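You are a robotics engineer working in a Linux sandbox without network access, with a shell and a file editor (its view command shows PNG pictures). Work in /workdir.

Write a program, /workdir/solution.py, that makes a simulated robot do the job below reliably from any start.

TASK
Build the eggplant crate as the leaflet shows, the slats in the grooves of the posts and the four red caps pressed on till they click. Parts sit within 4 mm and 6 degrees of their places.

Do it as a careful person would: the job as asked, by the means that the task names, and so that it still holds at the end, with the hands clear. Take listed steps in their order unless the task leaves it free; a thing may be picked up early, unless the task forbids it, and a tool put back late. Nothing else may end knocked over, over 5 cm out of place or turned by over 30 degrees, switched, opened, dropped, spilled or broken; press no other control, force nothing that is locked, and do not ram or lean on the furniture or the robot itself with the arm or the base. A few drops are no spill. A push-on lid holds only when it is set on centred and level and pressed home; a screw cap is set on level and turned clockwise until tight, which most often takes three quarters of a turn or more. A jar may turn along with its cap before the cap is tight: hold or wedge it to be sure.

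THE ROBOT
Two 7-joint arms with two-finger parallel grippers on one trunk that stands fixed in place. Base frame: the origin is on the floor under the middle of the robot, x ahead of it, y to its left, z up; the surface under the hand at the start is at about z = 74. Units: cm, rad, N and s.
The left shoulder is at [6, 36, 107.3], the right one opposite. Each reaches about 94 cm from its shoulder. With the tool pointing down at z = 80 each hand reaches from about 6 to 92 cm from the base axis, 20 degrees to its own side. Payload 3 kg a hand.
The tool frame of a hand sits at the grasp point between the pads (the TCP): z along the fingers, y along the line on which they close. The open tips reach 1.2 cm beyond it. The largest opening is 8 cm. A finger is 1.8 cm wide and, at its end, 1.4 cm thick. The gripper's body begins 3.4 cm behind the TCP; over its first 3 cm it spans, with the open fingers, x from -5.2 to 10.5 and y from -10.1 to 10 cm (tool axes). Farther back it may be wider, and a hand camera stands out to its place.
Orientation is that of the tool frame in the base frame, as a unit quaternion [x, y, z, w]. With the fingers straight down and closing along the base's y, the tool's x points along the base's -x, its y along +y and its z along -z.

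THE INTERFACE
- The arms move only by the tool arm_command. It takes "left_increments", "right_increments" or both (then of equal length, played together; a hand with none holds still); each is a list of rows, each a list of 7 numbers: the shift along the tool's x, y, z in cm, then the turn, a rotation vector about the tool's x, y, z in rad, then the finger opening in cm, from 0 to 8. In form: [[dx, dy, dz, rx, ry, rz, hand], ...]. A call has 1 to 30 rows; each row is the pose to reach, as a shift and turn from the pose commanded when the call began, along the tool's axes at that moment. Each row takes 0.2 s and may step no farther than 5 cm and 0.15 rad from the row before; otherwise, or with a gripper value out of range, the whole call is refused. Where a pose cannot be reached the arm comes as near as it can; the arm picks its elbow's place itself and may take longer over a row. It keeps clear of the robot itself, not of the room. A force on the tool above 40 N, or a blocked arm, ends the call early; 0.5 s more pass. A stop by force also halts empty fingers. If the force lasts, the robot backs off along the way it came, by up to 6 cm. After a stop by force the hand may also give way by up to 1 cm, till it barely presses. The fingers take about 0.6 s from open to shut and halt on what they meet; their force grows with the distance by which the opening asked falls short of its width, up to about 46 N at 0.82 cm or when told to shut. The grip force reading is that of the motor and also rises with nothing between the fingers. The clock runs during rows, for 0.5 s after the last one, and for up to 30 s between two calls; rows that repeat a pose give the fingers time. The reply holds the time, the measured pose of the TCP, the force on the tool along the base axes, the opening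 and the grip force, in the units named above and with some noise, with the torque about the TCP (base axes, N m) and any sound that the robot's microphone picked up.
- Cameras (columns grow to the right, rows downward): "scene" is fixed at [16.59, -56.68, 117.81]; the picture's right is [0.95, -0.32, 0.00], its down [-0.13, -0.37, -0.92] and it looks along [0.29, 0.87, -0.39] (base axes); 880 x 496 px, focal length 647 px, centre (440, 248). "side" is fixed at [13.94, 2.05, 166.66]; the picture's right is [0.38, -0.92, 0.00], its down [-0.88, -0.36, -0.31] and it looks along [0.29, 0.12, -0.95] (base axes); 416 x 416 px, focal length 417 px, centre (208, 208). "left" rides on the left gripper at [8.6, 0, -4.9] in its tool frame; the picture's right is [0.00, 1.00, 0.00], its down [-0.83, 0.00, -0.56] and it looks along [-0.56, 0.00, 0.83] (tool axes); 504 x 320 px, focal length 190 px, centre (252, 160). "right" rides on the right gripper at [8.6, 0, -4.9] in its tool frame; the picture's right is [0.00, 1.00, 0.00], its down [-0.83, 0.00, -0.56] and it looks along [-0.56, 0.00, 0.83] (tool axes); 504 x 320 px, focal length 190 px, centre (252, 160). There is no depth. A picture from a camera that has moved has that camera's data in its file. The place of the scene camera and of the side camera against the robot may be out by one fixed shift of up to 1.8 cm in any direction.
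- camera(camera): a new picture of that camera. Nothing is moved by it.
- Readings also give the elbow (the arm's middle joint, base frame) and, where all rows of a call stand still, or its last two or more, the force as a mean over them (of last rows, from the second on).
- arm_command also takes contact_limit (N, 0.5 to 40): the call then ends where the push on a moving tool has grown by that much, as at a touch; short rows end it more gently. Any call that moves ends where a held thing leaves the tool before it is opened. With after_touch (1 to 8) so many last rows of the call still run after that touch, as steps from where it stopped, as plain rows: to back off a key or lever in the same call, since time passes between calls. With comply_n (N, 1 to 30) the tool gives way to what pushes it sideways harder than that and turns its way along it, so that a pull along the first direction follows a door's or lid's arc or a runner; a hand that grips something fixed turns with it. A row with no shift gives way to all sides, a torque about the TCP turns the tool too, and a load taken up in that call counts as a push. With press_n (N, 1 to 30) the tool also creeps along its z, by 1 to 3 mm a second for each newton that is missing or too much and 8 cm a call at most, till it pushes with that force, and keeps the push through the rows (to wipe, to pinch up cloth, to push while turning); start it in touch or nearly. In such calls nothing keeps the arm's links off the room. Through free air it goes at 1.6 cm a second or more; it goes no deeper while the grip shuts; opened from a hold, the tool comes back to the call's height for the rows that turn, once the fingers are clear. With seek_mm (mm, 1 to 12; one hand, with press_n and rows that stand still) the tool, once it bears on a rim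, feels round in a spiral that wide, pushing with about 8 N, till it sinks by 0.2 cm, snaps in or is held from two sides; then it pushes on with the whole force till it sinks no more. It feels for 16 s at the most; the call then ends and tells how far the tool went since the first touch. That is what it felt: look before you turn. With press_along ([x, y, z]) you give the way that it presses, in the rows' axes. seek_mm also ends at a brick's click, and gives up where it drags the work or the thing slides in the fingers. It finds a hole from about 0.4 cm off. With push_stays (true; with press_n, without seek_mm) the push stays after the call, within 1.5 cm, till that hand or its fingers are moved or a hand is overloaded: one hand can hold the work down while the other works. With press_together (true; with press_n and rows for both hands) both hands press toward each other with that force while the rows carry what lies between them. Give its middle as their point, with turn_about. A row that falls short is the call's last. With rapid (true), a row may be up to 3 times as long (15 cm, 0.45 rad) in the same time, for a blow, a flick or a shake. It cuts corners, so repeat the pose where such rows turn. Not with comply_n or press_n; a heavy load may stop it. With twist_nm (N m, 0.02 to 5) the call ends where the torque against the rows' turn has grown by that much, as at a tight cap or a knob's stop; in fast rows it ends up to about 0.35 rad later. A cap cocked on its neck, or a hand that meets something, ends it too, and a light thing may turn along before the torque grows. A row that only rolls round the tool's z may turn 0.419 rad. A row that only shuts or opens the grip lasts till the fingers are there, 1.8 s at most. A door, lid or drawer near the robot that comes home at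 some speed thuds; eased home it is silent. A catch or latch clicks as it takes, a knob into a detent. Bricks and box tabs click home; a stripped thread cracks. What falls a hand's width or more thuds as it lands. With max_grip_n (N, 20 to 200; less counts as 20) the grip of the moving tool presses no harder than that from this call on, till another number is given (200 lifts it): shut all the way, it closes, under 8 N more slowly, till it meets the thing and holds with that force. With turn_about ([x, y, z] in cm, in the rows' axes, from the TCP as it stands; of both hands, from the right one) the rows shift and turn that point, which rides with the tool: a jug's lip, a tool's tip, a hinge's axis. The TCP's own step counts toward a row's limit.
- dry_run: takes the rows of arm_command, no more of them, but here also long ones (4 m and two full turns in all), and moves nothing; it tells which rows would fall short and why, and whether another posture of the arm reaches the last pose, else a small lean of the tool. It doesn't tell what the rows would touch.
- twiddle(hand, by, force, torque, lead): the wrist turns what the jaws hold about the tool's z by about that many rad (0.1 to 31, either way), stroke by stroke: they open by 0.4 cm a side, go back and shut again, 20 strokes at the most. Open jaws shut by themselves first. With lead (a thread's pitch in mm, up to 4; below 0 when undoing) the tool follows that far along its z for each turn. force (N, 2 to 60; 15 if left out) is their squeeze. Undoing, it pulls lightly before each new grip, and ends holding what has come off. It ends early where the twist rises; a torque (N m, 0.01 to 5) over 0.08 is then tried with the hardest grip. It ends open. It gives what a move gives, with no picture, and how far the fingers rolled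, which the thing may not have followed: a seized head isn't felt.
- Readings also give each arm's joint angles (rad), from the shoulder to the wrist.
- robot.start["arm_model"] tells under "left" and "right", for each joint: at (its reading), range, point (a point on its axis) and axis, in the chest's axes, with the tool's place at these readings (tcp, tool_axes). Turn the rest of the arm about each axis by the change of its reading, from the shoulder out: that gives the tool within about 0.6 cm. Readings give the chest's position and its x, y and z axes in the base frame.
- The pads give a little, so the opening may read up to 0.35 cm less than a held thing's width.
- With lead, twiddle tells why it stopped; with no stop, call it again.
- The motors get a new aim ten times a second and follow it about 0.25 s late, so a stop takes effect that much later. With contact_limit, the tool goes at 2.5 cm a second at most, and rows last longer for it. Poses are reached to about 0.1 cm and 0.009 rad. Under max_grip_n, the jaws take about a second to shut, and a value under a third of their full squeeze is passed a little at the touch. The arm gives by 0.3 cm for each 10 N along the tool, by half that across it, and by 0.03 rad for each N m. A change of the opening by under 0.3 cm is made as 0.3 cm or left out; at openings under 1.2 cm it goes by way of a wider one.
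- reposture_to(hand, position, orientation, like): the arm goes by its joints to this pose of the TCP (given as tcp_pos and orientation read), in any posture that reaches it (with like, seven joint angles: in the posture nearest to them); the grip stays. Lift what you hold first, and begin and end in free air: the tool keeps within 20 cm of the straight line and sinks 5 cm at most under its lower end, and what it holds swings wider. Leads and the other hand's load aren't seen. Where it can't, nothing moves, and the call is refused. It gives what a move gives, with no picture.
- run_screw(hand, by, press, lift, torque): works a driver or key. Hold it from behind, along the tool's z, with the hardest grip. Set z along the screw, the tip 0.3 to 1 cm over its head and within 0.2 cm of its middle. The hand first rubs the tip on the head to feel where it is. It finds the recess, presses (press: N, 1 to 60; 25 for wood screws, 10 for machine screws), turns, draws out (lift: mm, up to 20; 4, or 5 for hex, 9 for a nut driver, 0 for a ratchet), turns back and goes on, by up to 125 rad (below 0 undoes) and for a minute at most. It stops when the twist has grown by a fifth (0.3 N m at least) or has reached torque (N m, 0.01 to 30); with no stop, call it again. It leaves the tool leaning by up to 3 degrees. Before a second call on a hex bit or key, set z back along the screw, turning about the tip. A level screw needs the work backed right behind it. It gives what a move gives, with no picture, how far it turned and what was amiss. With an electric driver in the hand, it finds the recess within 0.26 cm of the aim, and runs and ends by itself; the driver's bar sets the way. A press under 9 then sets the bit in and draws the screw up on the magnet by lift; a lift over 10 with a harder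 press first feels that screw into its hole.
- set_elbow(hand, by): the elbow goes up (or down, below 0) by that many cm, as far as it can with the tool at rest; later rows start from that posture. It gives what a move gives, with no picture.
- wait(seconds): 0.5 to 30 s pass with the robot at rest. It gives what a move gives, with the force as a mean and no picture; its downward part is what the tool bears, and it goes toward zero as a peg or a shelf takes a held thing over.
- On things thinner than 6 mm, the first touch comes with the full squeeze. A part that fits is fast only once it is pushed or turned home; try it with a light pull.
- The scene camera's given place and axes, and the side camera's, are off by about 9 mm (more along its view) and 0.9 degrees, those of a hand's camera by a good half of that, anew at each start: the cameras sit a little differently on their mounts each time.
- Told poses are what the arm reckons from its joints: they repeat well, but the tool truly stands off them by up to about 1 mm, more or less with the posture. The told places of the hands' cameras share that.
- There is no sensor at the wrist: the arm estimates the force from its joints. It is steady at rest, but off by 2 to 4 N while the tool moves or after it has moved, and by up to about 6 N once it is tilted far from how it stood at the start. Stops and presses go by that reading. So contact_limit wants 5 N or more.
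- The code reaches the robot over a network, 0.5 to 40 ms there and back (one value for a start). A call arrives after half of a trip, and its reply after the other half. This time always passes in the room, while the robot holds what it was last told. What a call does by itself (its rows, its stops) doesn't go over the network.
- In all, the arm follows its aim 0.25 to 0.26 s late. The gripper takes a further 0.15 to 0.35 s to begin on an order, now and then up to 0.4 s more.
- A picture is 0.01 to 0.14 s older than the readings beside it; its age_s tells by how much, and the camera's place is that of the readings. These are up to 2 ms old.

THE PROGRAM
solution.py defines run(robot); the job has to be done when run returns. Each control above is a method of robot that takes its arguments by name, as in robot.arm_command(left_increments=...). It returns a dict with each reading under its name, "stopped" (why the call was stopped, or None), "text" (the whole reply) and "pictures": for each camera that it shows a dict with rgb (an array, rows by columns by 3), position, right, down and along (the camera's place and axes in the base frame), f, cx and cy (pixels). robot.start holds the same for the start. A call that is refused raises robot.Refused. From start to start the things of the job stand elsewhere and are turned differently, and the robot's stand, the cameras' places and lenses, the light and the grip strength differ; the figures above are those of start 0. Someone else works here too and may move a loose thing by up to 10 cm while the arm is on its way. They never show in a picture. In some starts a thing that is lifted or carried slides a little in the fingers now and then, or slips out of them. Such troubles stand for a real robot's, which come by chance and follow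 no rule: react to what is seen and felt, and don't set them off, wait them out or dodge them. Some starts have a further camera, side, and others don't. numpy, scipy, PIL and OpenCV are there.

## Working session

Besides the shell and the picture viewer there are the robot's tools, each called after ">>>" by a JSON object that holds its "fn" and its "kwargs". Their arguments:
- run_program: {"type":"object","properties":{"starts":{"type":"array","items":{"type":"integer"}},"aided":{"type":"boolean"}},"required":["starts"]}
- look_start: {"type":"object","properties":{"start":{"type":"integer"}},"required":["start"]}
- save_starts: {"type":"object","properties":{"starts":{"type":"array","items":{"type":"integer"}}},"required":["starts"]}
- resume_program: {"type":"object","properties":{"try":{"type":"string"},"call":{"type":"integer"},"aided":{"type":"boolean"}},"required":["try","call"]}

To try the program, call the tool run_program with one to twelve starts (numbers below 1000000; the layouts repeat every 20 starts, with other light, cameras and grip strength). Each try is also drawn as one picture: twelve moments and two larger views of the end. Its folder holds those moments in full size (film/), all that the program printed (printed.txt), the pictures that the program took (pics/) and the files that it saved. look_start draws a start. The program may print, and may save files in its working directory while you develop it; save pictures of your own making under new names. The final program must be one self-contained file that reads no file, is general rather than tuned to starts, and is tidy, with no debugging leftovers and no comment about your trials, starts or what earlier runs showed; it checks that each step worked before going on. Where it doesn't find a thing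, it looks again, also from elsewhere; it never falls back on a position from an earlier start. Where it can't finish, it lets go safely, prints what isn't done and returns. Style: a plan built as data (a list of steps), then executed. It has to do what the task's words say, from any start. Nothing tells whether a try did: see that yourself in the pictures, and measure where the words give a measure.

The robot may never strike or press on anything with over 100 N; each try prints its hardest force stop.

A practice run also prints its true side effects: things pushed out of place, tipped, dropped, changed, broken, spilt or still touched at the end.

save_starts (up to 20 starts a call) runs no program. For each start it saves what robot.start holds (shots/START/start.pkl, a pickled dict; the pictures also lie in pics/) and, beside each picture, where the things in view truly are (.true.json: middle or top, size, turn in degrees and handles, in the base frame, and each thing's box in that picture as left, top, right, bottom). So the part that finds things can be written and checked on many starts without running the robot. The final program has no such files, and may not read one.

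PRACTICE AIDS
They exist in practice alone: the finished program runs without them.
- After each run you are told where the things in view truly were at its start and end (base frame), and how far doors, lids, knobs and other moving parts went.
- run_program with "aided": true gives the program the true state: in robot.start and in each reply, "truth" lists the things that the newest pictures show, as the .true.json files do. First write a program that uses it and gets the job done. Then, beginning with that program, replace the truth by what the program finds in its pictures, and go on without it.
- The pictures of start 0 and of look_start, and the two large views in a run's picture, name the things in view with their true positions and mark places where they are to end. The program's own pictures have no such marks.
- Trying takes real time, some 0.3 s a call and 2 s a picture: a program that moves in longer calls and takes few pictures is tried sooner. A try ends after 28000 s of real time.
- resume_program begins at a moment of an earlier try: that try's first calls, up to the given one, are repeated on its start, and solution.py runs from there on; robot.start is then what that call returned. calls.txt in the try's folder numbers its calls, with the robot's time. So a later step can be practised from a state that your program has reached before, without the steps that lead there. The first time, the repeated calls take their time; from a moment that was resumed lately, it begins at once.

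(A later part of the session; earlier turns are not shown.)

```bash
cd /workdir && cat parts/f_plan.py; sed -n 1,270p parts/g_job.py
```

```text
# ------------------------------------------------------------------ grips

def tightness(relief, points):
    """0 with room all round the points, more as it gets tight, infinite without room."""
    gap = relief.wall_gap(points)
    for cost, margin in ((0, 0.875), (1, 0.5), (3, 0.25)):
        if gap > margin and relief.rise(points, margin) < -0.2:
            return cost
    return np.inf


def strain(arm, pose, *heights):
    """What speaks against the arm's going to the pose and to these heights over it."""
    lean = 180 - lean_of(pose)
    ease = min(arm.ease(raised(pose, height)) for height in (0, *heights)) if lean < 92 else 0
    return 3 * (1 - ease) + 0.08 * max(lean - 35, 0) if ease > 0.1 else np.inf


class Grip:
    """A way to take a thing. tool: the tool's pose in its frame; nudge: how the shutting fingers turn it first.

    A grip that isn't firm leaves the thing at some angle in the fingers. A shallow one needs the tips right down on what it lies on."""

    def __init__(self, tool, nudge, width, opening, cost, firm=True, shallow=False):
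        self.tool, self.approach, self.width, self.opening = tool, nudge @ tool, width, round(opening, 1)
        self.cost, self.firm, self.shallow = cost, firm, shallow


def grips_from_above(width, opening, top, bite, along=(0,), across=(0,), yaws=(0, 180), pitches=range(-30, 31, 5), nudges=()):
    """Grips whose tips go as far as bite under the top. A nudge is (axis, degrees, extra opening)."""
    grips = []
    for x, y, yaw, pitch, (axis, angle, extra) in itertools.product(along, across, yaws, pitches, [('x', 0, 0), *nudges]):
        tips = 1.2 * np.cos(np.radians(pitch)) + 0.9 * abs(np.sin(np.radians(pitch)))
        cost = 0.25 * np.hypot(x, y) + 0.04 * abs(pitch - 5) + 4 * extra
        grips.append(Grip(tool_pose(x, y, top - bite + tips, yaw, pitch), turn(axis, angle), width, opening + extra, cost))
    return sorted(grips, key=lambda grip: grip.cost)


LEANS = [('x', 5, 0.3), ('x', -5, 0.3)]

# The grips for things that stand as they should.
GRIPS = {
    'post': grips_from_above(2.4, 4.0, POST_HEIGHT, 2.6, yaws=QUARTERS),
    'long slat': grips_from_above(0.7, 1.9, SLAT_HEIGHT - 0.5, 1.8, (0, -2, 2, -4, 4, -6, 6), nudges=LEANS),
    'short slat': grips_from_above(0.7, 1.9, SLAT_HEIGHT - 0.5, 1.8, (0, -1, 1, -2, 2, -2.5, 2.5, -3, 3), nudges=LEANS),
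    'divider': grips_from_above(0.7, 2.4, DIVIDER_HEIGHT, 2.0, (0, -2, 2)),
    'cap': grips_from_above(3.1, 4.6, CAP_HEIGHT, 1.3, yaws=QUARTERS, pitches=range(-30, 46, 5), nudges=[('z', 8, 0.3), ('z', -8, 0.3)]),
    'long rack': grips_from_above(1.0, 3.0, 2.07, 1.0, (-8.1, 8.1), (0, -3.4, 3.4), (90, 270), range(-20, 21, 10)),
    'short rack': grips_from_above(1.0, 3.0, 2.07, 1.0, (-4.8, 4.8), (-1.7, 1.7, -5.1, 5.1), (90, 270), range(-20, 21, 10)),
}


class Pinch:
    """Two opposite faces of a part, round a point between them. The fingers set them square if they are off by less than give."""

    def __init__(self, kind, axis, width, point, give=-1):
        self.axis, self.width, self.point, self.give = np.eye(3)[axis], width, np.array(point, float), give
        grid = np.mgrid[-2.45:2.5:0.1, -2.45:2.5:0.1].reshape(2, -1).T @ np.delete(np.eye(3), axis, 0) + point
        self.faces = [face[SHAPES[kind].depth(face) > 0] for face in (grid + side * (width / 2 - 0.1) * self.axis for side in SIGNS)]

    def area(self, tool):
        """How much of the faces, in square cm, the pads of a tool at this pose would cover."""
        seen = [apply(inv(tool), face) for face in self.faces]
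        return 0.01 * min(((abs(face[:, 0]) < 0.9) & (abs(face[:, 2] - 0.3) < 0.9)).sum() for face in seen)


def slat_pinches(kind, length):
    places = np.linspace(1.1 - length / 2, length / 2 - 1.1, int(length / 1.6))
    return [Pinch(kind, 1, 0.7, (x, 0, SLAT_HEIGHT / 2), 22) for x in places] + \
           [Pinch(kind, 2, 3.4 if abs(x) < length / 2 - 2.4 else SLAT_HEIGHT, (x, 0, SLAT_HEIGHT / 2)) for x in places]


PINCHES = {
    'post': [Pinch('post', axis, 2.4, (0, 0, z), 9) for axis in (0, 1) for z in (1.0, 3.0, 5.0, 7.0, 8.6)],
    'long slat': slat_pinches('long slat', LONG),
    'short slat': slat_pinches('short slat', SHORT),
    'divider': [Pinch('divider', 1, 0.7, (x, 0, z), 22) for x in (-4.4, -2, 0, 2, 4.4) for z in (1.2, 4.1, 7.0)],
    'cap': [Pinch('cap', axis, 3.1, (0, 0, z), 9) for axis in (0, 1) for z in (0.2, 0.8, 1.45)] + [Pinch('cap', 2, CAP_HEIGHT, (0, 0, 0.78))],
}


def loose_grips(part, relief):
    """The grips that there is room for on a part that lies any way up. The relief includes the part."""
    grips, skews = [], (0, -8, 8, -25, 25, 45) if part.kind == 'cap' else (0, -8, 8)
    for pinch, side in itertools.product(PINCHES[part.kind], SIGNS):
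        point, axis = apply(part.pose, pinch.point), part.pose[:3, :3] @ pinch.axis * side
        slope, yaw = np.degrees(np.arcsin(axis[2].clip(-1, 1))), np.degrees(np.arctan2(-axis[0], axis[1]))
        rolls = {round(slope - np.clip(slope, -less, less)) for less in (0, 8, 20, 50)}
        for roll, skew, pitch in itertools.product([roll for roll in rolls if abs(roll) < 35], skews, range(-60, 61, 10)):
            axes = turn('z', yaw + skew) @ turn('x', roll) @ turn('y', pitch) @ frame(DOWN)
            off = np.degrees(np.arccos(min(axes[:3, 1] @ axis, 1)))
            way = unit(UP - axes[2, 1] * axes[:3, 1])
            for extra in (1.3, 2.2, 3.2)[:1 + int(off > 5) + int(off > 15)] if off < 52 else ():
                opening = round(pinch.width + extra, 1)
                rise = max(relief.rise(apply(shift(*point) @ axes, hand_skin(opening)), 0.25) + 0.22, 0)
                approach = inv(part.pose) @ shift(*(point + way * rise / way[2])) @ axes
                area = pinch.area(approach) if rise < 3.5 else 0
                if area > 0.25:
                    firm, middle = off <= pinch.give and area > 0.8, shift(*pinch.point)
                    nudge = middle @ twist(np.r_[0, 0, 0, np.cross(pinch.axis * side, approach[:3, 1]) * firm]) @ inv(middle)
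                    cost = 0.2 * np.linalg.norm(point - part.middle) + 0.03 * abs(pitch) + 0.08 * (off + abs(roll)) + 3 * max(1.8 - area, 0)
                    grips.append(Grip(inv(nudge) @ approach, nudge, pinch.width, opening, cost, firm, rise > 0 and area < 1.2))
                    break
    return sorted(grips, key=lambda grip: grip.cost)


def touches(part, alone):
    """Tool poses that set the fingertips on top of a part, the best first. alone: the part's own relief."""
    long_way = np.eye(3)[np.ptp(part.shape.corners, axis=0).argmax()] * (part.shape.radius - 2.6)
    for pitch, along, yaw in itertools.product((0, 20, -20, 40), (0, -0.8, 0.8), range(0, 360, 30)):
        spot = apply(part.pose, part.shape.middle + along * long_way) * (1, 1, 0)
        yield tool_pose(*spot[:2], alone.rise(spot[None], 1.5), yaw_of(part.pose) + yaw, pitch) @ shift(0.9 * np.sign(pitch), 0, -1.2)


def shortest_way(passable, arrived, step=1.5, most=24):
    """The fewest level shifts, each a step from the last, that lead over passable ones to one that has arrived."""
    ways = {(0, 0): []}
    queue = [(0, 0)]
    for cell in queue:
        if len(ways[cell]) > 1 and arrived(*np.multiply(cell, step)):
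            return ways[cell]
        for move in sorted(itertools.product((-1, 0, 1), repeat=2), key=lambda move: np.hypot(*move)):
            near = cell[0] + move[0], cell[1] + move[1]
            if near not in ways and len(ways[cell]) < most:
                ways[near] = ways[cell] + [shift(*np.multiply(near, step))]
                queue += [near] * bool(passable(*np.multiply(near, step)))
    return None


# ------------------------------------------------------------------ places for parts

class Seat:
    """The place of a part on a base: the floor, a rack or, with None, the table. entry: how far over it the part first meets that."""

    def __init__(self, name, kind, pose, entry, base='floor', posts=(), may_fall=0.0, turns=None, cost=0.0):
        self.name, self.kind, self.pose, self.entry, self.base = name, kind, pose, entry, base
        self.posts, self.may_fall, self.turns, self.cost = posts, may_fall, turns or ALIKE[kind], cost

    def release(self, relief, tool, opening):
        """What speaks against letting go with the tool at this pose, and how much higher it must stay for want of room."""
        best = (np.inf, 0.0)
        for height in np.arange(0, self.may_fall + 0.01, 0.4):
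            if 2 * height < best[0]:
                best = min(best, (tightness(relief, apply(raised(tool, height), hand_skin(round(opening, 1)))) + 2 * height, height))
        return best


VICE = frame(np.array([(0, 0, 1), (1, 0, 0), (0, 1, 0)]).T, (47, 2, 99))


class Vice(Seat):
    """The right hand, held level and rolled by some degrees, as a place for a slat: it takes the slat's end, to turn it on edge."""

    def __init__(self, kind, roll):
        self.tool, corners = VICE @ turn('z', roll), SHAPES[kind].corners
        pose = self.tool @ turn('y', -90) @ shift(corners[:, 0].max() - 1.0, 0, -corners[:, 2].max() / 2)
        super().__init__('right hand', kind, pose, 0, None, cost=3)
        self.hand = cKDTree(apply(self.tool, hand_skin(2.6)))

    def release(self, relief, tool, opening):
        gap = self.hand.query(apply(tool, hand_skin(round(opening, 1))[::3]), distance_upper_bound=3)[0].min()
        return (max(3 - gap, 0) + 0.06 * (180 - lean_of(tool)) if gap > 0.9 else np.inf), 0.0


def rack_seats(kind):
    entry, turns = (TENON, turns_of(kind, range(0, 360, 30))) if kind == 'post' else (1.3, None)
    return [Seat('rack', kind, place, entry, rack, turns=turns, cost=2)
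            for rack, held in RACKS.items() if kind in dict(held) for _, place in held]


def table_seats(kind, spot):
    """Ways to lay a part down at a spot on the table, the more costly the farther it then is from standing as it should."""
    shape, seats = SHAPES[kind], []
    lies = {'post': [(90, 15)], 'cap': [(0, 0), (90, 10), (180, 25)]}.get(kind, [(0, 10), (90, 25)])
    for (tilt, cost), yaw in itertools.product(lies, range(0, 360, 30)):
        pose = turn('z', yaw) @ turn('y' if kind in ('post', 'cap') else 'x', tilt) @ shift(*-shape.middle)
        pose = shift(*spot, TABLE - apply(pose, shape.corners)[:, 2].min()) @ pose
        seats.append(Seat('table', kind, pose, 0.5, None, may_fall=0.8, turns=turns_of(kind, QUARTERS) if kind == 'post' else None, cost=cost))
    return seats


def post_seat(a, b):
    yaw = {(-1, -1): 0, (1, -1): 90, (1, 1): 180, (-1, 1): -90}[a, b]
    return Seat(('post', a, b), 'post', upright(a * CORNER[0], b * CORNER[1], DECK, yaw), TENON)


def slat_seat(length, side, ring):
    kind, z = length + ' slat', ring * SLAT_HEIGHT
    pose = upright(0, side * CORNER[1], DECK + z) if length == 'long' else upright(side * CORNER[0], 0, DECK + z, 90)
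    posts = [('post', end, side) if length == 'long' else ('post', side, end) for end in SIGNS]
    return Seat((kind, side, ring), kind, pose, POST_HEIGHT - z, posts=posts, may_fall=4.0 if ring == 0 else 0.0)


def cap_seat(a, b):
    pose = shift(a * CORNER[0], b * CORNER[1], DECK + POST_HEIGHT - CAP_DEPTH)
    return Seat(('cap', a, b), 'cap', pose, CAP_DEPTH, posts=[('post', a, b)])


# ------------------------------------------------------------------ the plan

CORNERS = list(itertools.product(SIGNS, SIGNS))

PLAN = [
    ('survey',),
    *(('fit_part', post_seat(*corner)) for corner in CORNERS),
    *(('fit_part', slat_seat(length, side, ring)) for ring in (0, 1) for length in ('long', 'short') for side in SIGNS),
    ('fit_part', Seat(('divider',), 'divider', upright(0, 0, DECK, 90), POST_HEIGHT)),
    ('restore_racks',),
    *(('fit_part', cap_seat(*corner)) for corner in CORNERS),
    ('clear_hands',),
]

SEATS = [step[1] for step in PLAN if step[0] == 'fit_part']
MAX_MISHAPS = 10


# ------------------------------------------------------------------ knowing what is where

IN_RACK = (0.2, 0.2, 0.03, 0.02, 0.02, 0.05)
IN_SOCKET = (0.06, 0.06, 0.01, 0.005, 0.005, 0.04)
IN_HAND = (0.5, 0.05, 0.5, 0.005, 0.1, 0.01)
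IN_HAND_ROUGHLY = (0.5, 0.2, 0.5, 0.2, 0.1, 0.1)
ON_TABLE = (1.0, 1.0, 0.02, 0.005, 0.005, 0.2)
LOOSE = (0.5, 0.5, 0.5, 0.15, 0.15, 0.15)
FREE = (0.3, 0.3, 0.3, 0.05, 0.05, 0.05)
STILL = (0.1, 0.1, 0.1, 0.01, 0.01, 0.01)

PARKED = tool_pose(42, -42, 106, 50, -10)
HIGH_UP = [tool_pose(44, 18, 110, 0, 20), tool_pose(60, 18, 110, 0, 15)]
ALL_ROUND = ((0, 10), (65, 20), (-60, 5), (-120, 10), (-180, 25))


class Scene:
    """The two arms, and what they have seen."""

    def __init__(self, robot):
        self.left, self.right = Arm(robot, 'left'), Arm(robot, 'right')
        self.left.other, self.right.other = self.right, self.left
        self.fixtures = {}          # floor, racks and leaflet by kind
        self.parts = []
        self.base = {}              # part -> the floor or rack that it stands in
        self.seated = {}            # seat's name -> part
        self.wall = np.array([0, 1.0, 52.0])
        self.level = TABLE          # the height that the hands keep above, higher while parts may lie anywhere
        self.surveyed = False

    def things(self, without=()):
        return [thing for thing in [*self.fixtures.values(), *self.parts] if thing not in without]

    def relief(self, *without):
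        vice = [self.right.hand] if self.right.load else []
        return Relief(self.things((*without, self.left.load)) + vice, self.wall, self.level)

    def with_contents(self, thing):
        return [thing] + [part for part in self.parts if self.base.get(part) is thing]

    def missing(self):
        return [kind for kind, (count, _) in KIT.items() for _ in range(count - sum(part.kind == kind for part in self.parts))]

    def in_crate(self, part):
        return (abs(apply(inv(self.fixtures['floor'].pose) @ part.pose, part.shape.points)[:, :2]) < (10.7, 7.4)).all(1).any()

    def astray(self, part):
        """Whether a part is anywhere but in a rack, in its seat or, if it is a cap, upright beside the crate."""
        return part not in self.base and (part.kind != 'cap' or lean_of(part.pose) > 10 or self.in_crate(part))

    def seat_pose(self, seat):
        """Where the seat is now: slats and caps go by the posts as these truly stand."""
        pose = self.fixtures[seat.base].pose @ seat.pose if seat.base else seat.pose
        posts = [self.seated[name].pose for name in seat.posts if name in self.seated]
        if len(posts) == 1 and seat.kind == 'cap':
            return posts[0] @ shift(z=POST_HEIGHT - CAP_DEPTH)
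        if len(posts) == 2:
            a, b = (apply(inv(pose) @ post, (0, 0, POST_HEIGHT)) for post in posts)
            return pose @ upright(*(a + b)[:2] / 2, 0, np.degrees(np.arctan((b - a)[1] / (b - a)[0])))
        return pose

    def sits_in(self, part, seat):
        middle = shift(*part.shape.middle)
        gaps = [apart(self.seat_pose(seat) @ twirl @ middle, part.pose @ middle) for twirl in seat.turns]
        return part.kind == seat.kind and any(distance < 0.35 and angle < 5.5 for distance, angle in gaps)

    # ---- looking

    def view_of(self, arm, point, distance, yaw, pitch):
        """A picture of the point from about this far and this way round, or None if the hand can't get there."""
        relief, axes = self.relief(), tool_pose(0, 0, 0, yaw, pitch)
        goal = shift(*(point - apply(axes @ MOUNT, (0, 0, distance)))) @ axes
        hand, inward = arm.outline(8), unit(np.array([50, 20 * arm.sign]) - goal[:2, 3])
        for way in range(0, 15, 2):
            pose = shift(*way * inward) @ goal
            pose = raised(pose, max(relief.rise(apply(pose, hand), 2.5) + 2.5, 0))
            route = arm.ease(pose) > 0.2 and relief.wall_gap(apply(pose, hand)) > 2.5 and arm.route(pose, relief, 8)
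            if route:
                arm.follow(route, 8)
                return arm.look()
        return None

    def views_of(self, arm, point, distance, angles=ALL_ROUND):
        return [view for view in [self.view_of(arm, point, distance, yaw, pitch) for yaw, pitch in angles] if view]

    def watch(self):
        """Brings the right hand's camera to where it sees the left hand's load from the side."""
        arm, relief, load = self.right, self.relief(), self.left.load
        options = []
        for yaw, distance in itertools.product(range(0, 111, 10), (22, 25, 28, 31, 35)):
            axes = tool_pose(0, 0, 0, yaw, -35)
            pose = shift(*(load.middle - 1.5 * UP - apply(axes @ MOUNT, (0, 0, distance)))) @ axes
            options.append((distance / (abs(axes[:3, 0] @ self.left.pose[:3, 1]) + 0.3) + 0.05 * abs(yaw - 70), pose))
        for _, pose in sorted(options, key=lambda option: option[0]):
            roomy = arm.ease(pose) > 0.2 and relief.rise(apply(pose, arm.outline(8)), 1.5) < -2
            if roomy and arm.gap_to_other([raised(pose, height) for height in (0, 5, 10)], 8) > 3:
                route = arm.route(pose, relief, 8)
                if route and arm.gap_to_other([raised(T, height) for T in route[2] for height in (0, 5)], 8) > 2.5:
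                    with suppress(Trouble):
                        arm.follow(route, 8)
                    return

    def best_of(self, views, things, poses, play, reaches=(3, 2), far=0, pivot=None):
        """Fits things as one body, starting with the first at each of the poses; keeps the fit that the views bear out best."""
        pivot = shift(*things[0].shape.middle * (play in (LOOSE, FREE, STILL))) if pivot is None else pivot
        group, tried = Group(things, play, things[0].pose @ pivot), []
        for pose in poses:
            group.move_to(pose @ pivot)
            group.origin = group.pivot
            fit(views, [group], self.things(), reaches, far=far)
            share, length = support(views, things, self.things(), creases=True)
            tried.append(((share - 0.6) * length if share > 0.6 else share - 1, share, group.pivot))
        _, share, pose = max(tried, key=lambda result: result[0])
        group.move_to(pose)
        return share

    def refine(self, views, part):
        """Measures a part in its rack; a post may face any of four ways."""
        turns = QUARTERS if part.kind == 'post' else (0,)
        return self.best_of(views, [part], [part.pose @ turn('z', angle) for angle in turns], IN_RACK)

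    def locate(self, views, fixture):
        """Measures the floor or a rack with what stands in it, and tries round about if it isn't where it was thought to be."""
        things, pose = self.with_contents(fixture), fixture.pose
        if self.best_of(views, things, [pose], STANDING, (4, 4, 3, 2), 8) < 0.68:
            poses = [shift(x, y) @ pose @ turn('z', yaw) for x in (0, -1.5, 1.5) for y in (0, -1.5, 1.5) for yaw in (0, -8, 8)]
            self.best_of(views, things, [fixture.pose] + poses, STANDING, (4, 3, 2), 12)

    def track(self, views, fixture):
        things = self.with_contents(fixture)
        fit(views, [Group(things, STANDING)], self.things(), (4, 3, 2), far=8)
        if support(views, things, self.things())[0] < 0.5:
            raise Trouble(f'the {fixture.kind} is not where it was')

    def measure_load(self, own, side, firm):
        """Measures how the load sits in the fingers, from the hand's own view and from the side."""
        arm = self.left
        part, pivot, play = arm.load, inv(arm.hold), IN_HAND if firm else IN_HAND_ROUGHLY
        if self.best_of([own, side], [part], [part.pose], play, (3, 2), 0, pivot) < 0.8:
            slides = [own.tool @ turn(axis, angle) @ arm.hold for axis in ('y' if firm else 'xy') for angle in range(-32, 33, 8)]
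            first = part.pose
            self.best_of([side], [part], slides, play, (3, 3, 2), 12, pivot)
            self.best_of([own, side], [part], [first, part.pose], play, (3, 2), 0, pivot)
        arm.hold = inv(own.tool) @ part.pose

    # ---- the first look round

    def survey(self):
        if self.surveyed:
            return
        self.right.go(PARKED)
        self.right.trail, self.parts, self.base, views = [], [], {}, []
        for pose in HIGH_UP:
            self.left.go(pose, opening=8)
            views.append(self.left.look())
        self.find_fixtures(views)
        floor, lens = self.fixtures['floor'], self.left.lens
        views += self.views_of(self.left, floor.pose[:3, 3], 22, ((0, 0), (70, 25), (-90, 0), (-180, 25), (-135, 0), (-45, 30)))
        for kind in RACKS:
            views += self.views_of(self.left, self.fixtures[kind].pose[:3, 3], 24, [(-20, 15)])
        fit(views, [Group([floor], STANDING)], self.things(), (6, 5, 4, 3), lens, 20)
        fit(views + [view.of_pads() for view in views], [Group([floor], STANDING), Group([PADS], RIGID)], self.things(), (5, 4, 3, 2, 2), lens)
        for kind in RACKS:
            self.locate(views, self.fixtures[kind])
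        fit(views, [Group([self.fixtures['leaflet']], (2, 2, 0.05, 0.001, 0.02, 0.1))], self.things(), (8, 6, 4, 3))
        for part in self.parts:
            self.refine(views, part)
        self.wall = Overhead(views).wall(self.fixtures['long rack'].pose[1, 3] + 5)
        self.find_caps(views)
        self.calibrate_right()
        self.surveyed = True

    def calibrate_right(self):
        rack = self.fixtures['short rack']
        self.left.travel(tool_pose(42, 34, 104), self.relief())
        views = self.views_of(self.right, rack.pose[:3, 3], 24, ((0, 0), (130, 20), (70, -20)))
        groups = [Group(self.with_contents(self.fixtures[kind]), RIGID) for kind in ('short rack', 'floor')]
        fit(views, groups, self.things(), (6, 5, 4, 3, 2, 2), self.right.lens, 14)
        self.right.retrace()

    def find_fixtures(self, views):
        overhead = Overhead(views)
        free = np.ones(overhead.grid.shape[:2], bool)
        for kind, look in LOOKS.items():
            allowed = free
            if kind == 'leaflet':
                way = overhead.grid - self.fixtures['floor'].pose[:2, 3]
                allowed = (way[..., 0] > 5) & (way[..., 0] < 35) & (abs(way[..., 1]) < 25)
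            _, pose = overhead.search(look, allowed, 1)[0]
            self.fixtures[kind] = Thing(kind, pose)
            free = free & (np.linalg.norm(overhead.grid - pose[:2, 3], axis=2) > 10)
            for held, place in RACKS.get(kind, []):
                self.parts.append(Thing(held, pose @ place))
                self.base[self.parts[-1]] = self.fixtures[kind]
        self.wall = overhead.wall(self.fixtures['long rack'].pose[1, 3] + 5)

    def find_caps(self, views):
        """Finds the caps that stand on the table or on the plate of the posts' rack by their colour."""
        leaflet = self.fixtures['leaflet']
        for view in views:
            _, _, stats, centres = cv2.connectedComponentsWithStats((colours(view)['red'] > 0.5).astype(np.uint8))
            for area, centre in zip(stats[1:, cv2.CC_STAT_AREA], centres[1:]):
                spot = view.on_level(centre, TABLE + 1.2)
                size = area * (apply(inv(view.pose), spot)[2] / view.focal) ** 2
                caps = [part for part in self.parts if part.kind == 'cap']
                if not 4 < size < 30 or view.covered(spot[None], [leaflet])[0] or any(np.linalg.norm(cap.middle - spot) < 2.6 for cap in caps):
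                    continue
                cap = Thing('cap', np.eye(4))
                if self.best_of(views, [cap], [upright(*spot[:2], TABLE + 0.1, yaw) for yaw in (0, 30, 60)], LOOSE, (8, 6, 4, 3, 2)) > 0.55:
                    self.settle(views, cap)
                    self.parts.append(cap)

    def settle(self, views, cap):
        """Sets a cap that stands nearly upright level on what is under it, unless the views speak against that."""
        if lean_of(cap.pose) < 12:
            leaning, share = cap.pose, support(views, [cap], self.things(), creases=True)[0]
            under = self.relief(cap).rise(np.array([[*cap.pose[:2, 3], 0]]), 0)
            if self.best_of(views, [cap], [upright(*cap.pose[:2, 3], under, yaw_of(cap.pose))], STANDING) < share - 0.06:
                cap.pose = leaning

    # ---- looking again after a mishap

    def take_stock(self):
        """Checks that all is still where it was, and finds again what isn't."""
        arm, spot = self.left, np.r_[self.left.pose[:2, 3], TABLE + 2]
        arm.go(raised(arm.aim, np.clip(104 - arm.aim[2, 3], 0, 6)), 1.5)
        if not self.right.load:
            self.right.retrace()
        self.level = TABLE + 14
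        views = self.views_of(arm, spot, 26)
        for pose in HIGH_UP[:0 if self.right.load else 2]:
            arm.travel(pose, self.relief(), 8)
            views.append(arm.look())
        self.drop_absent(views)
        for fixture in [None, *(self.fixtures[kind] for kind in ('floor', *RACKS))]:
            if self.missing():
                more = self.views_of(arm, fixture.middle, 28) if fixture else []
                self.search(more + views[-2:] if more else views)
        self.level = TABLE
        for part in [part for part in self.parts if part not in self.base and part is not self.right.load]:
            if self.astray(part):
                self.inspect(part)

    def drop_absent(self, views):
        """Measures floor and racks anew, and forgets the parts that aren't where they were."""
        for kind in ('floor', *RACKS):
            self.locate(views, self.fixtures[kind])
        for part in [part for part in self.parts if part is not self.right.load]:
            before, middle = part.pose, shift(*part.shape.middle)
            share = self.best_of(views, [part], [before], FREE)
            distance, angle = apart(before @ middle, part.pose @ middle)
            part.pose = before
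            if share < 0.62 or distance > 0.35 or angle > 6:
                self.forget(part)

    def note_seated(self, views, part, seat):
        self.base[part], in_crate = self.fixtures[seat.base], seat in SEATS
        if in_crate:
            self.seated[seat.name] = part
        pose = self.seat_pose(seat)
        if part.kind == 'post' and not in_crate:
            pose = upright(*pose[:3, 3], yaw_of(part.pose))
        self.best_of(views, [part], [pose], IN_SOCKET if in_crate else IN_RACK)

    def note_loose(self, part):
        self.base.pop(part, None)
        self.seated = {name: other for name, other in self.seated.items() if other is not part}
```

```bash
cd /workdir && sed -n 271,700p parts/g_job.py
```

```text
    def forget(self, part):
        self.parts.remove(part)
        self.note_loose(part)

    def search(self, views):
        """Searches the views for the missing parts; if there are several, each once more with the others in their places."""
        wanted = [Thing(kind, np.eye(4)) for kind in self.missing()]
        for part in wanted * min(len(wanted), 2):
            poses = [part.pose] if part in self.parts else []
            self.parts = [other for other in self.parts if other is not part]
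            poses += poses_along(edge_cloud(views, self.things(), KIT[part.kind][1]), part.kind, self.things())
            if poses and self.best_of(views, [part], poses, LOOSE, (4, 3, 2, 2)) > 0.55 and self.orient(views, part) > 0.68:
                self.parts.append(part)
                if part.kind == 'cap':
                    self.settle(views, part)

    def orient(self, views, part):
        return self.best_of(views, [part], [part.pose @ twirl for twirl in MISTAKABLE[part.kind]], LOOSE, (3, 3, 2))

    def inspect(self, part):
        """Measures a stray part from near by; it may turn out to have fallen into a seat."""
        views = self.views_of(self.left, part.middle, 19)
        self.best_of(views, [part], [part.pose], LOOSE, (4, 3, 2), 6)
        if self.orient(views, part) < 0.62:
            self.forget(part)
            return
        for seat in SEATS + rack_seats(part.kind):
            if part.kind != 'cap' and seat.name not in self.seated and self.sits_in(part, seat):
                self.note_seated(views, part, seat)


# ------------------------------------------------------------------ the job

Choice = namedtuple('Choice', 'cost part grip seat twirl', defaults=(np.inf, None, None, None, None))


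class Job(Scene):
    def __init__(self, robot):
        super().__init__(robot)
        self.homes = {}             # rack -> where it stood before the hand slid it
        self.misses = []            # tool poses at which a grip has failed
        self.firm = True            # whether the left hand's load sits square in the fingers

    # ---- choosing

    def destination(self, part, grip, seats, relief, limit=np.inf):
        """The best of the seats for a part that is held in this way."""
        best, yaw, corners = Choice(limit), coordinates(part.pose @ grip.tool)[3], hand_shape(round(grip.width + 1.2, 1)).corners
        for seat in [seat for seat in seats if seat.cost < limit and (grip.firm or not seat.base)]:
            pose = self.seat_pose(seat)
            for twirl in seat.turns:
                put = pose @ twirl @ grip.tool
                possible = seat.cost < best.cost and (corners @ put[2, :3]).min() + put[2, 3] + seat.may_fall > TABLE + 0.2
                cost = seat.cost + strain(self.left, put, seat.entry + 2) if possible else np.inf
                if cost < best.cost:
                    cost += abs(wrap(coordinates(put)[3] - yaw)) / 180 + seat.release(relief, put, grip.width + 1.2)[0]
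                if cost < best.cost:
                    best = Choice(cost, part, grip, seat, twirl)
        return best

    def choose(self, parts, seats, any_grip=False):
        """The best way to take one of the parts and bring it to one of the seats."""
        best = Choice()
        for part in parts:
            relief = self.relief(part)
            burden = 10 * relief.buries(part)
            for grip in loose_grips(part, self.relief()) if any_grip else GRIPS[part.kind]:
                if burden + grip.cost >= best.cost:
                    break
                take = part.pose @ grip.approach
                cost = burden + grip.cost + tightness(relief, apply(take, hand_skin(grip.opening)))
                if cost < best.cost and part.shape.depth(apply(grip.tool, BODY_SKIN)).max() < -0.4:
                    cost += strain(self.left, take, 7, 14) + sum(5 * np.exp(-d - a / 15) for d, a in (apart(take, T) for T in self.misses))
                    choice = self.destination(part, grip, seats, relief, best.cost - cost) if cost < best.cost else Choice()
                    if choice.part:
                        best = choice._replace(cost=cost + choice.cost)
        return best

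    def spare_seats(self, part):
        """Where a part can be put for the time being."""
        relief, seats = self.relief(part), []
        for seat in rack_seats(part.kind):
            points = apply(self.seat_pose(seat), part.shape.points)
            if self.relief(part, self.fixtures[seat.base]).rise(points, 0.5) < 0:
                seats.append(seat)
        if part.kind in ('long slat', 'short slat', 'divider') and not self.right.load:
            seats += [Vice(part.kind, roll) for roll in (-90, -60, -120, -30)]
        for spot in relief.free_spots(part.shape.radius + 0.5):
            for seat in table_seats(part.kind, spot):
                if part.kind == 'post':
                    again = seat.pose @ tool_pose(0, 0, 8.0, 0, -45)
                    seat.cost += min(tightness(relief, apply(raised(again, 0.6), hand_skin(3.7))) + strain(self.left, again), 12)
                seats.append(seat)
        return seats

    def ways_round(self, start, goal):
        """Two short ways (lists of x, y) from pose to pose that lead round the crate rather than over it."""
        floor, ways = self.fixtures['floor'].pose, []
        corners = [apply(floor, (a * 15, b * 12, 0)) for a, b in CORNERS]
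        for stops in itertools.chain(*(itertools.permutations(corners, count) for count in range(3))):
            ends = apply(inv(floor), [start[:3, 3], *stops, goal[:3, 3]])[:, :2]
            over = [(abs(np.linspace(a, b, 30))[:, None] < np.add(CORNER, [[-1], [2]])).all(2).sum(1).mean() for a, b in zip(ends, ends[1:])]
            ways.append((np.linalg.norm(np.diff(ends, axis=0), axis=1) @ (1 + 2 * np.array(over)), [stop[:2] for stop in stops]))
        return [stops for _, stops in sorted(ways, key=lambda way: way[0])[:2]]

    # ---- taking and setting parts

    def grasp(self, thing, grip):
        """Looks at the thing from just over it and shuts the fingers on it. Gives its pose in the tool frame."""
        arm = self.left
        if not self.right.load:
            self.right.retrace()
        self.misses.append(thing.pose @ grip.approach)
        arm.travel(raised(thing.pose @ grip.approach, 5), self.relief(), grip.opening, onward=5)
        views, before = [arm.look()], thing.pose
        if thing.kind in RACKS:
            self.track(views, thing)
        elif thing in self.base:
            self.track(views, self.base[thing])
            self.refine(views, thing)
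        elif self.astray(thing):
            self.best_of(views, [thing], [before], STILL)
        else:
            self.best_of(views, [thing], [before], ON_TABLE, (4, 4, 3, 2), 12)
        if support(views, [thing], self.things())[0] < 0.48:
            thing.pose = before
            raise Trouble(f'the {thing.kind} is not where it was')
        goal = arm.true_to(thing.pose @ grip.approach)
        above, lowest = raised(goal, 3), raised(goal, -0.5 * grip.shallow)
        if not arm.move(line(arm.aim, above, 1.0) + [above] + line(above, lowest, 0.5), contact_limit=8):
            if not grip.shallow or arm.pose[2, 3] > goal[2, 3] + 0.15:
                raise Trouble(f'the fingers met something beside the {thing.kind}')
            arm.go(raised(arm.aim, 0.06))
        error = untwist(inv(arm.pose) @ thing.pose @ grip.approach)
        arm.grip(0)
        if arm.width < 0.45 or (grip.firm and abs(arm.width - grip.width) > 0.35):
            arm.grip(grip.opening)
            raise Trouble(f'the fingers missed the {thing.kind}')
        self.misses.pop()
        return twist(error * (1, 0, 1, 0, 1, 0)) @ inv(grip.tool)

    def take(self, part, grip):
        arm = self.left
        arm.hold = self.grasp(part, grip)
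        arm.load, self.firm = part, grip.firm
        self.note_loose(part)
        if self.right.load:
            self.right.load = None
            self.right.grip(2.6)
            self.right.go(VICE @ shift(z=-12), 2.0)
            self.right.trail = [PARKED]
            self.right.retrace()
        arm.go(raised(arm.aim, 2.5), 0.6)

    def let_go(self):
        arm = self.left
        arm.load = None
        arm.grip(min(round(arm.width, 1) + 1.2, 8))
        arm.go(raised(arm.aim, 6), 1.5)

    def lower_into(self, seat, twirl):
        """Lowers the load into its seat. False if it stuck on the way."""
        arm, base = self.left, self.fixtures[seat.base or 'floor']

        def put():
            return self.seat_pose(seat) @ twirl @ inv(arm.hold)

        ways = self.ways_round(arm.aim, put()) if seat.kind != 'post' else ()
        arm.travel(raised(put(), seat.entry + 1.2), self.relief(), ways=ways, onward=seat.entry + 1.2 - seat.may_fall)
        if not self.right.trail:
            self.watch()
        own, side = arm.look(), self.right.look()
        if seat.base:
            self.track([own], base)
            fit([side], [Group(self.with_contents(base), RIGID)], self.things(), (3, 2), self.right.lens)
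            fit([own, side], [Group([self.seated[name]], IN_SOCKET) for name in seat.posts], self.things(), (2, 2))
        self.measure_load(own, side, self.firm)
        _, height = seat.release(self.relief(), put(), arm.width + 1.2)
        arm.go(arm.true_to(raised(put(), max(seat.entry, height) + 0.3)), 0.5)
        goal = arm.true_to(raised(put(), height))
        over, within = raised(goal, max(seat.entry - height, 0) + 0.25), raised(goal, max(seat.entry - height - 0.6, 0))
        arm.move(line(arm.aim, over) + line(over, within, 0.15) + line(within, goal, 0.5), contact_limit=7)
        if not seat.base or arm.pose[2, 3] - goal[2, 3] < (0.55 if seat.kind == 'cap' else 0.4):
            return True
        arm.go(raised(over, 1), 0.5)
        return False

    def press_home(self):
        """Presses the held cap down till it clicks."""
        arm = self.left
        if not arm.heard:
            arm.move([arm.aim] * 10, press_n=30, press_along=arm.downward)
        return bool(arm.heard)

    def set_in(self, seat, twirl):
        """Puts the load in the seat, and checks that it stays there."""
        arm, part = self.left, self.left.load
        if not any(self.lower_into(seat, twirl) for _ in range(3)):
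            raise Trouble(f'the {seat.kind} does not go in')
        if seat.kind == 'cap' and seat.base and not self.press_home():
            raise Trouble('the cap did not click')
        self.let_go()
        part.pose = self.seat_pose(seat) @ twirl
        if not seat.base:
            self.take_stock()
            return
        views = [arm.look(), self.right.look()]
        self.track(views, self.fixtures[seat.base])
        if self.best_of(views, [part], [self.seat_pose(seat) @ twirl], FREE) < 0.6 or (seat in SEATS and not self.sits_in(part, seat)):
            raise Trouble(f'the {seat.kind} does not sit right')
        self.note_seated(views, part, seat)

    def hand_over(self, seat, twirl):
        """Gives the load to the right hand, which turns it on edge."""
        left, right, part = self.left, self.right, self.left.load
        right.retrace()
        left.travel(seat.pose @ twirl @ inv(left.hold), self.relief(), ways=self.ways_round(left.aim, seat.pose))
        right.go(seat.tool @ shift(z=-12))
        self.measure_load(left.look(), right.look(), self.firm)
        left.go(left.true_to(seat.pose @ twirl @ inv(left.hold)), 1.0)
        right.go(seat.tool @ shift(z=-4), 2.0, opening=2.6)
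        if not right.go(right.true_to(seat.tool), 0.5, contact_limit=8):
            raise Trouble(f'the right hand met the {part.kind}')
        right.grip(0)
        if abs(right.width - 0.7) > 0.3:
            right.grip(2.6)
            raise Trouble(f'the right hand missed the {part.kind}')
        right.load, right.hold = part, inv(seat.tool) @ seat.pose @ twirl
        self.let_go()
        right.go(VICE)

    def bring(self, choice):
        """Carries out a choice. False if there is none."""
        if not choice.part:
            return False
        if not self.left.load:
            self.take(choice.part, choice.grip)
        (self.hand_over if isinstance(choice.seat, Vice) else self.set_in)(choice.seat, choice.twirl)
        return True

    # ---- making room

    def slide(self, thing, goals):
        """Slides a rack over the table, or the divider along its slot, to the first of the goals for which the hand has room."""
        arm = self.left
        here, there = self.relief(*[thing][thing.kind in RACKS:]), self.relief(*self.with_contents(thing))

        def cost(grip, pose, relief):
            return tightness(relief, apply(pose @ grip.tool, hand_skin(grip.opening))) + strain(arm, pose @ grip.tool, 10)

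        grips = [(grip.cost + cost(grip, thing.pose, here), grip) for grip in GRIPS[thing.kind]]
        grips = [(first, grip) for first, grip in grips if first < np.inf]
        for goal in goals if grips else ():
            total, grip = min(((first + cost(grip, goal, there), grip) for first, grip in grips), key=lambda option: option[0])
            if total < np.inf:
                start, step = thing.pose, inv(thing.pose) @ goal
                hold = self.grasp(thing, grip)
                if thing.kind in RACKS:
                    self.homes.setdefault(thing, start)
                arm.go(arm.true_to(thing.pose @ step @ inv(hold)), 0.4, contact_limit=15)
                Group(self.with_contents(thing), RIGID).move_to(arm.pose @ hold)
                self.let_go()
                self.track([arm.look()], self.base.get(thing, thing))
                return True
        return False

    def shift_divider(self, parts, seat, limit):
        """Slides the divider half out of its slot, for it stands in the hand's way to the short slats."""
        rack = self.fixtures['short rack']
        for divider in [part for part in self.with_contents(rack) if part.kind == 'divider' and seat.kind == 'short slat']:
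            start, relief, options = divider.pose, self.relief(rack, divider), []
            for x in (-4.6, 4.6):
                divider.pose = start @ shift(*(inv(start) @ rack.pose @ (x, 0, 0, 1))[:1])
                if relief.rise(apply(divider.pose, divider.shape.points), 0.5) < 0:
                    costs = [self.choose([part], [seat]).cost for part in parts]
                    options += [(np.minimum(costs, 20).sum(), divider.pose)] * int(min(costs) < limit - 1)
            divider.pose = start
            return self.slide(divider, [goal for _, goal in sorted(options, key=lambda option: option[0])])
        return False

    def shift_rack(self, rack, kind):
        """Slides the rack a little, to where the hand has room to take the parts of this kind."""
        arm, things = self.left, self.with_contents(rack)
        relief, foot, options = self.relief(*things), rack.shape.points + 0.2 * UP, []
        for x, y, yaw in itertools.product(range(-6, 7, 2), range(-7, 8), (0, -10, 10, -20, 20)):
            way = [shift(k * x, k * y) @ rack.pose @ turn('z', k * yaw) for k in (0.5, 1)]
            if all(relief.rise(apply(T, foot), 0.5) < 0 < relief.wall_gap(apply(T, foot)) - 0.5 for T in way):
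                options.append((np.hypot(x, y) + 0.12 * abs(yaw), way[-1]))

        def within_reach(goal):
            def roomy(tool):
                return tightness(relief, apply(tool, hand_skin(1.9))) == 0 and arm.ease(tool) > 0.2
            places = [goal @ inv(rack.pose) @ part.pose for part in things if part.kind == kind]
            return sum(any(roomy(place @ grip.tool) for grip in GRIPS[kind] if grip.cost < 0.6) for place in places)

        goals, now = [goal for _, goal in sorted(options, key=lambda option: option[0])], within_reach(rack.pose)
        counts = sorted({sum(part.kind == kind for part in things), now + 1}, reverse=True)
        return self.slide(rack, (goal for count in counts if count > now for goal in goals if within_reach(goal) >= count))

    def drag(self, part):
        """Drags a part over the table under the fingertips, to where there is room to take it."""
        arm, relief, alone = self.left, self.relief(part), Relief([part], self.wall)
        points, hand = apply(part.pose, part.shape.points), hand_skin(1.2)
        takes = [(part.pose @ grip.approach, grip.opening) for grip in loose_grips(part, alone) if grip.firm][:40:3]

        @lru_cache(maxsize=None)
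        def clear(x, y):
            there = points + (x, y, 0)
            on_table = there[:, 0].mean() > 28 and there[:, 1].min() > TABLE_AREA[0][1] and relief.wall_gap(there) > 0
            return on_table and relief.rise(there, 0.5 if np.hypot(x, y) > 3 else 0) < 0.25

        @lru_cache(maxsize=None)
        def roomy(x, y):
            return any(arm.ease(shift(x, y) @ take) > 0.6 and tightness(relief, apply(shift(x, y) @ take, hand_skin(opening + 1))) == 0
                       for take, opening in takes)

        for touch in touches(part, alone) if shortest_way(clear, roomy) else ():
            def passable(x, y):
                return clear(x, y) and strain(arm, shift(x, y) @ touch, 6) + tightness(relief, apply(shift(x, y) @ touch, hand)) < np.inf
            free = strain(arm, touch, 7, 14) + tightness(relief, apply(touch, hand)) < np.inf
            way = free and shortest_way(passable, roomy)
            if way:
                arm.travel(raised(touch, 3), self.relief(), 1.2, onward=3)
                if not arm.go(raised(touch, -1.5), 0.4, contact_limit=7):
                    arm.move([T @ arm.aim for T in way], press_n=10, press_along=arm.downward)
                    part.pose = shift(*(arm.pose - touch)[:2, 3]) @ part.pose
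                self.take_stock()
                return True
        return False

    def unbuild(self, stray):
        """Takes one of the parts of the crate that bar the hand's way to a stray part back to its rack."""
        def within_reach(without):
            return any(strain(self.left, stray.pose @ grip.approach, 7, 14) < np.inf for grip in loose_grips(stray, self.relief(*without)))

        capped = [('post', *name[1:]) for name in self.seated if name[0] == 'cap']
        slatted = [post for seat in SEATS if seat.name in self.seated for post in seat.posts]
        removable = [self.seated[seat.name] for seat in SEATS if seat.name in self.seated and not set(seat.posts) & set(capped)
                     and not (seat.name in slatted and capped)]
        if within_reach([]) or not within_reach(removable):
            return False
        for part in list(removable):
            others = [other for other in removable if other is not part]
            removable = others if within_reach(others) else removable
        held = [seat for seat in SEATS if self.seated.get(seat.name) in removable][-1]
        upon = [seat for seat in SEATS if seat.name in self.seated and (held.name in seat.posts or held.posts and seat.posts == held.posts)]
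        part = self.seated[([held] + upon)[-1].name]
        return self.bring(self.choose([part], [seat for seat in self.spare_seats(part) if seat.base]))

    # ---- the steps

    def fetch(self, parts, seat):
        """Takes one of some awkwardly placed parts to the seat, back to its rack, or a step nearer to that."""
        return any(self.bring(self.choose([part], [seat] * (part.kind == seat.kind) + self.spare_seats(part), any_grip=True))
                   for part in parts) or any(self.drag(part) for part in parts if part not in self.base)

    def advance(self, seat):
        """Does one thing toward filling the seat: first of all it sees to the stray parts. False if nothing can be done."""
        strays = sorted(filter(self.astray, self.parts), key=lambda part: -part.middle[2])
        if self.fetch(strays, seat) or any(self.unbuild(part) for part in strays):
            return True
        if any(self.in_crate(part) for part in strays):
            return False
        parts = [part for part in self.parts if part.kind == seat.kind and part not in self.seated.values() and not self.astray(part)]
        choice = self.choose(parts, [seat])
        if choice.cost > 7 and parts and seat.kind.endswith('slat'):
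            if self.shift_divider(parts, seat, choice.cost) or self.shift_rack(self.base[parts[0]], seat.kind):
                return True
        return self.bring(choice) or self.fetch(parts, seat)

    def fit_part(self, seat):
        """Fills the seat, and before it any earlier one that has been emptied again."""
        for _ in range(25):
            empty = [other for other in SEATS[:SEATS.index(seat) + 1] if other.name not in self.seated]
            if not empty:
                return
            if not self.advance(empty[0]):
                break
        raise Trouble(f'no {empty[0].kind} can be brought to its place')

    def restore_racks(self):
        for rack, home in self.homes.items():
            distance, angle = apart(rack.pose, home)
            if distance > 2.5 or angle > 15:
                self.slide(rack, [home])

    def clear_hands(self):
        self.right.retrace()
        self.left.travel(tool_pose(42, 25, 106), self.relief(), 8)

    def recover(self):
        """After a mishap: puts down what the left hand still holds, and looks at everything again."""
        arm, part = self.left, self.left.load
        if part:
            arm.go(raised(arm.aim, 3), 1.0)
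            self.right.retrace()
            grip = Grip(inv(arm.hold), np.eye(4), arm.width, arm.width + 1.2, 0, self.firm)
            seats = [seat for seat in self.spare_seats(part) if not (self.firm and isinstance(seat, Vice))]
            if not self.bring(self.destination(part, grip, seats, self.relief())):
                raise Trouble(f'there is no place to put the {part.kind}')
        if self.surveyed:
            self.take_stock()

    def give_up(self):
        """Sets down what the hands hold where they are, and tells what isn't done."""
        for arm in (self.left, self.right):
            with suppress(Trouble):
                if arm.load:
                    arm.go(raised(arm.aim, TABLE - arm.aim[2, 3]), 0.5, contact_limit=7)
                    arm.load = None
                    arm.grip(min(arm.width + 1.2, 8))
                    arm.go(raised(arm.aim, 12), 1.5)
        with suppress(Trouble):
            self.clear_hands()
        print('Not done:', ', '.join(seat.kind for seat in SEATS if seat.name not in self.seated) or 'clearing the hands')


def run(robot):
    job = Job(robot)
    for mishaps in range(MAX_MISHAPS):
        try:
            if mishaps:
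                job.recover()
            for name, *arguments in PLAN:
                getattr(job, name)(*arguments)
            return
        except (Trouble, robot.Refused) as trouble:
            print('Mishap:', trouble)
    job.give_up()
```

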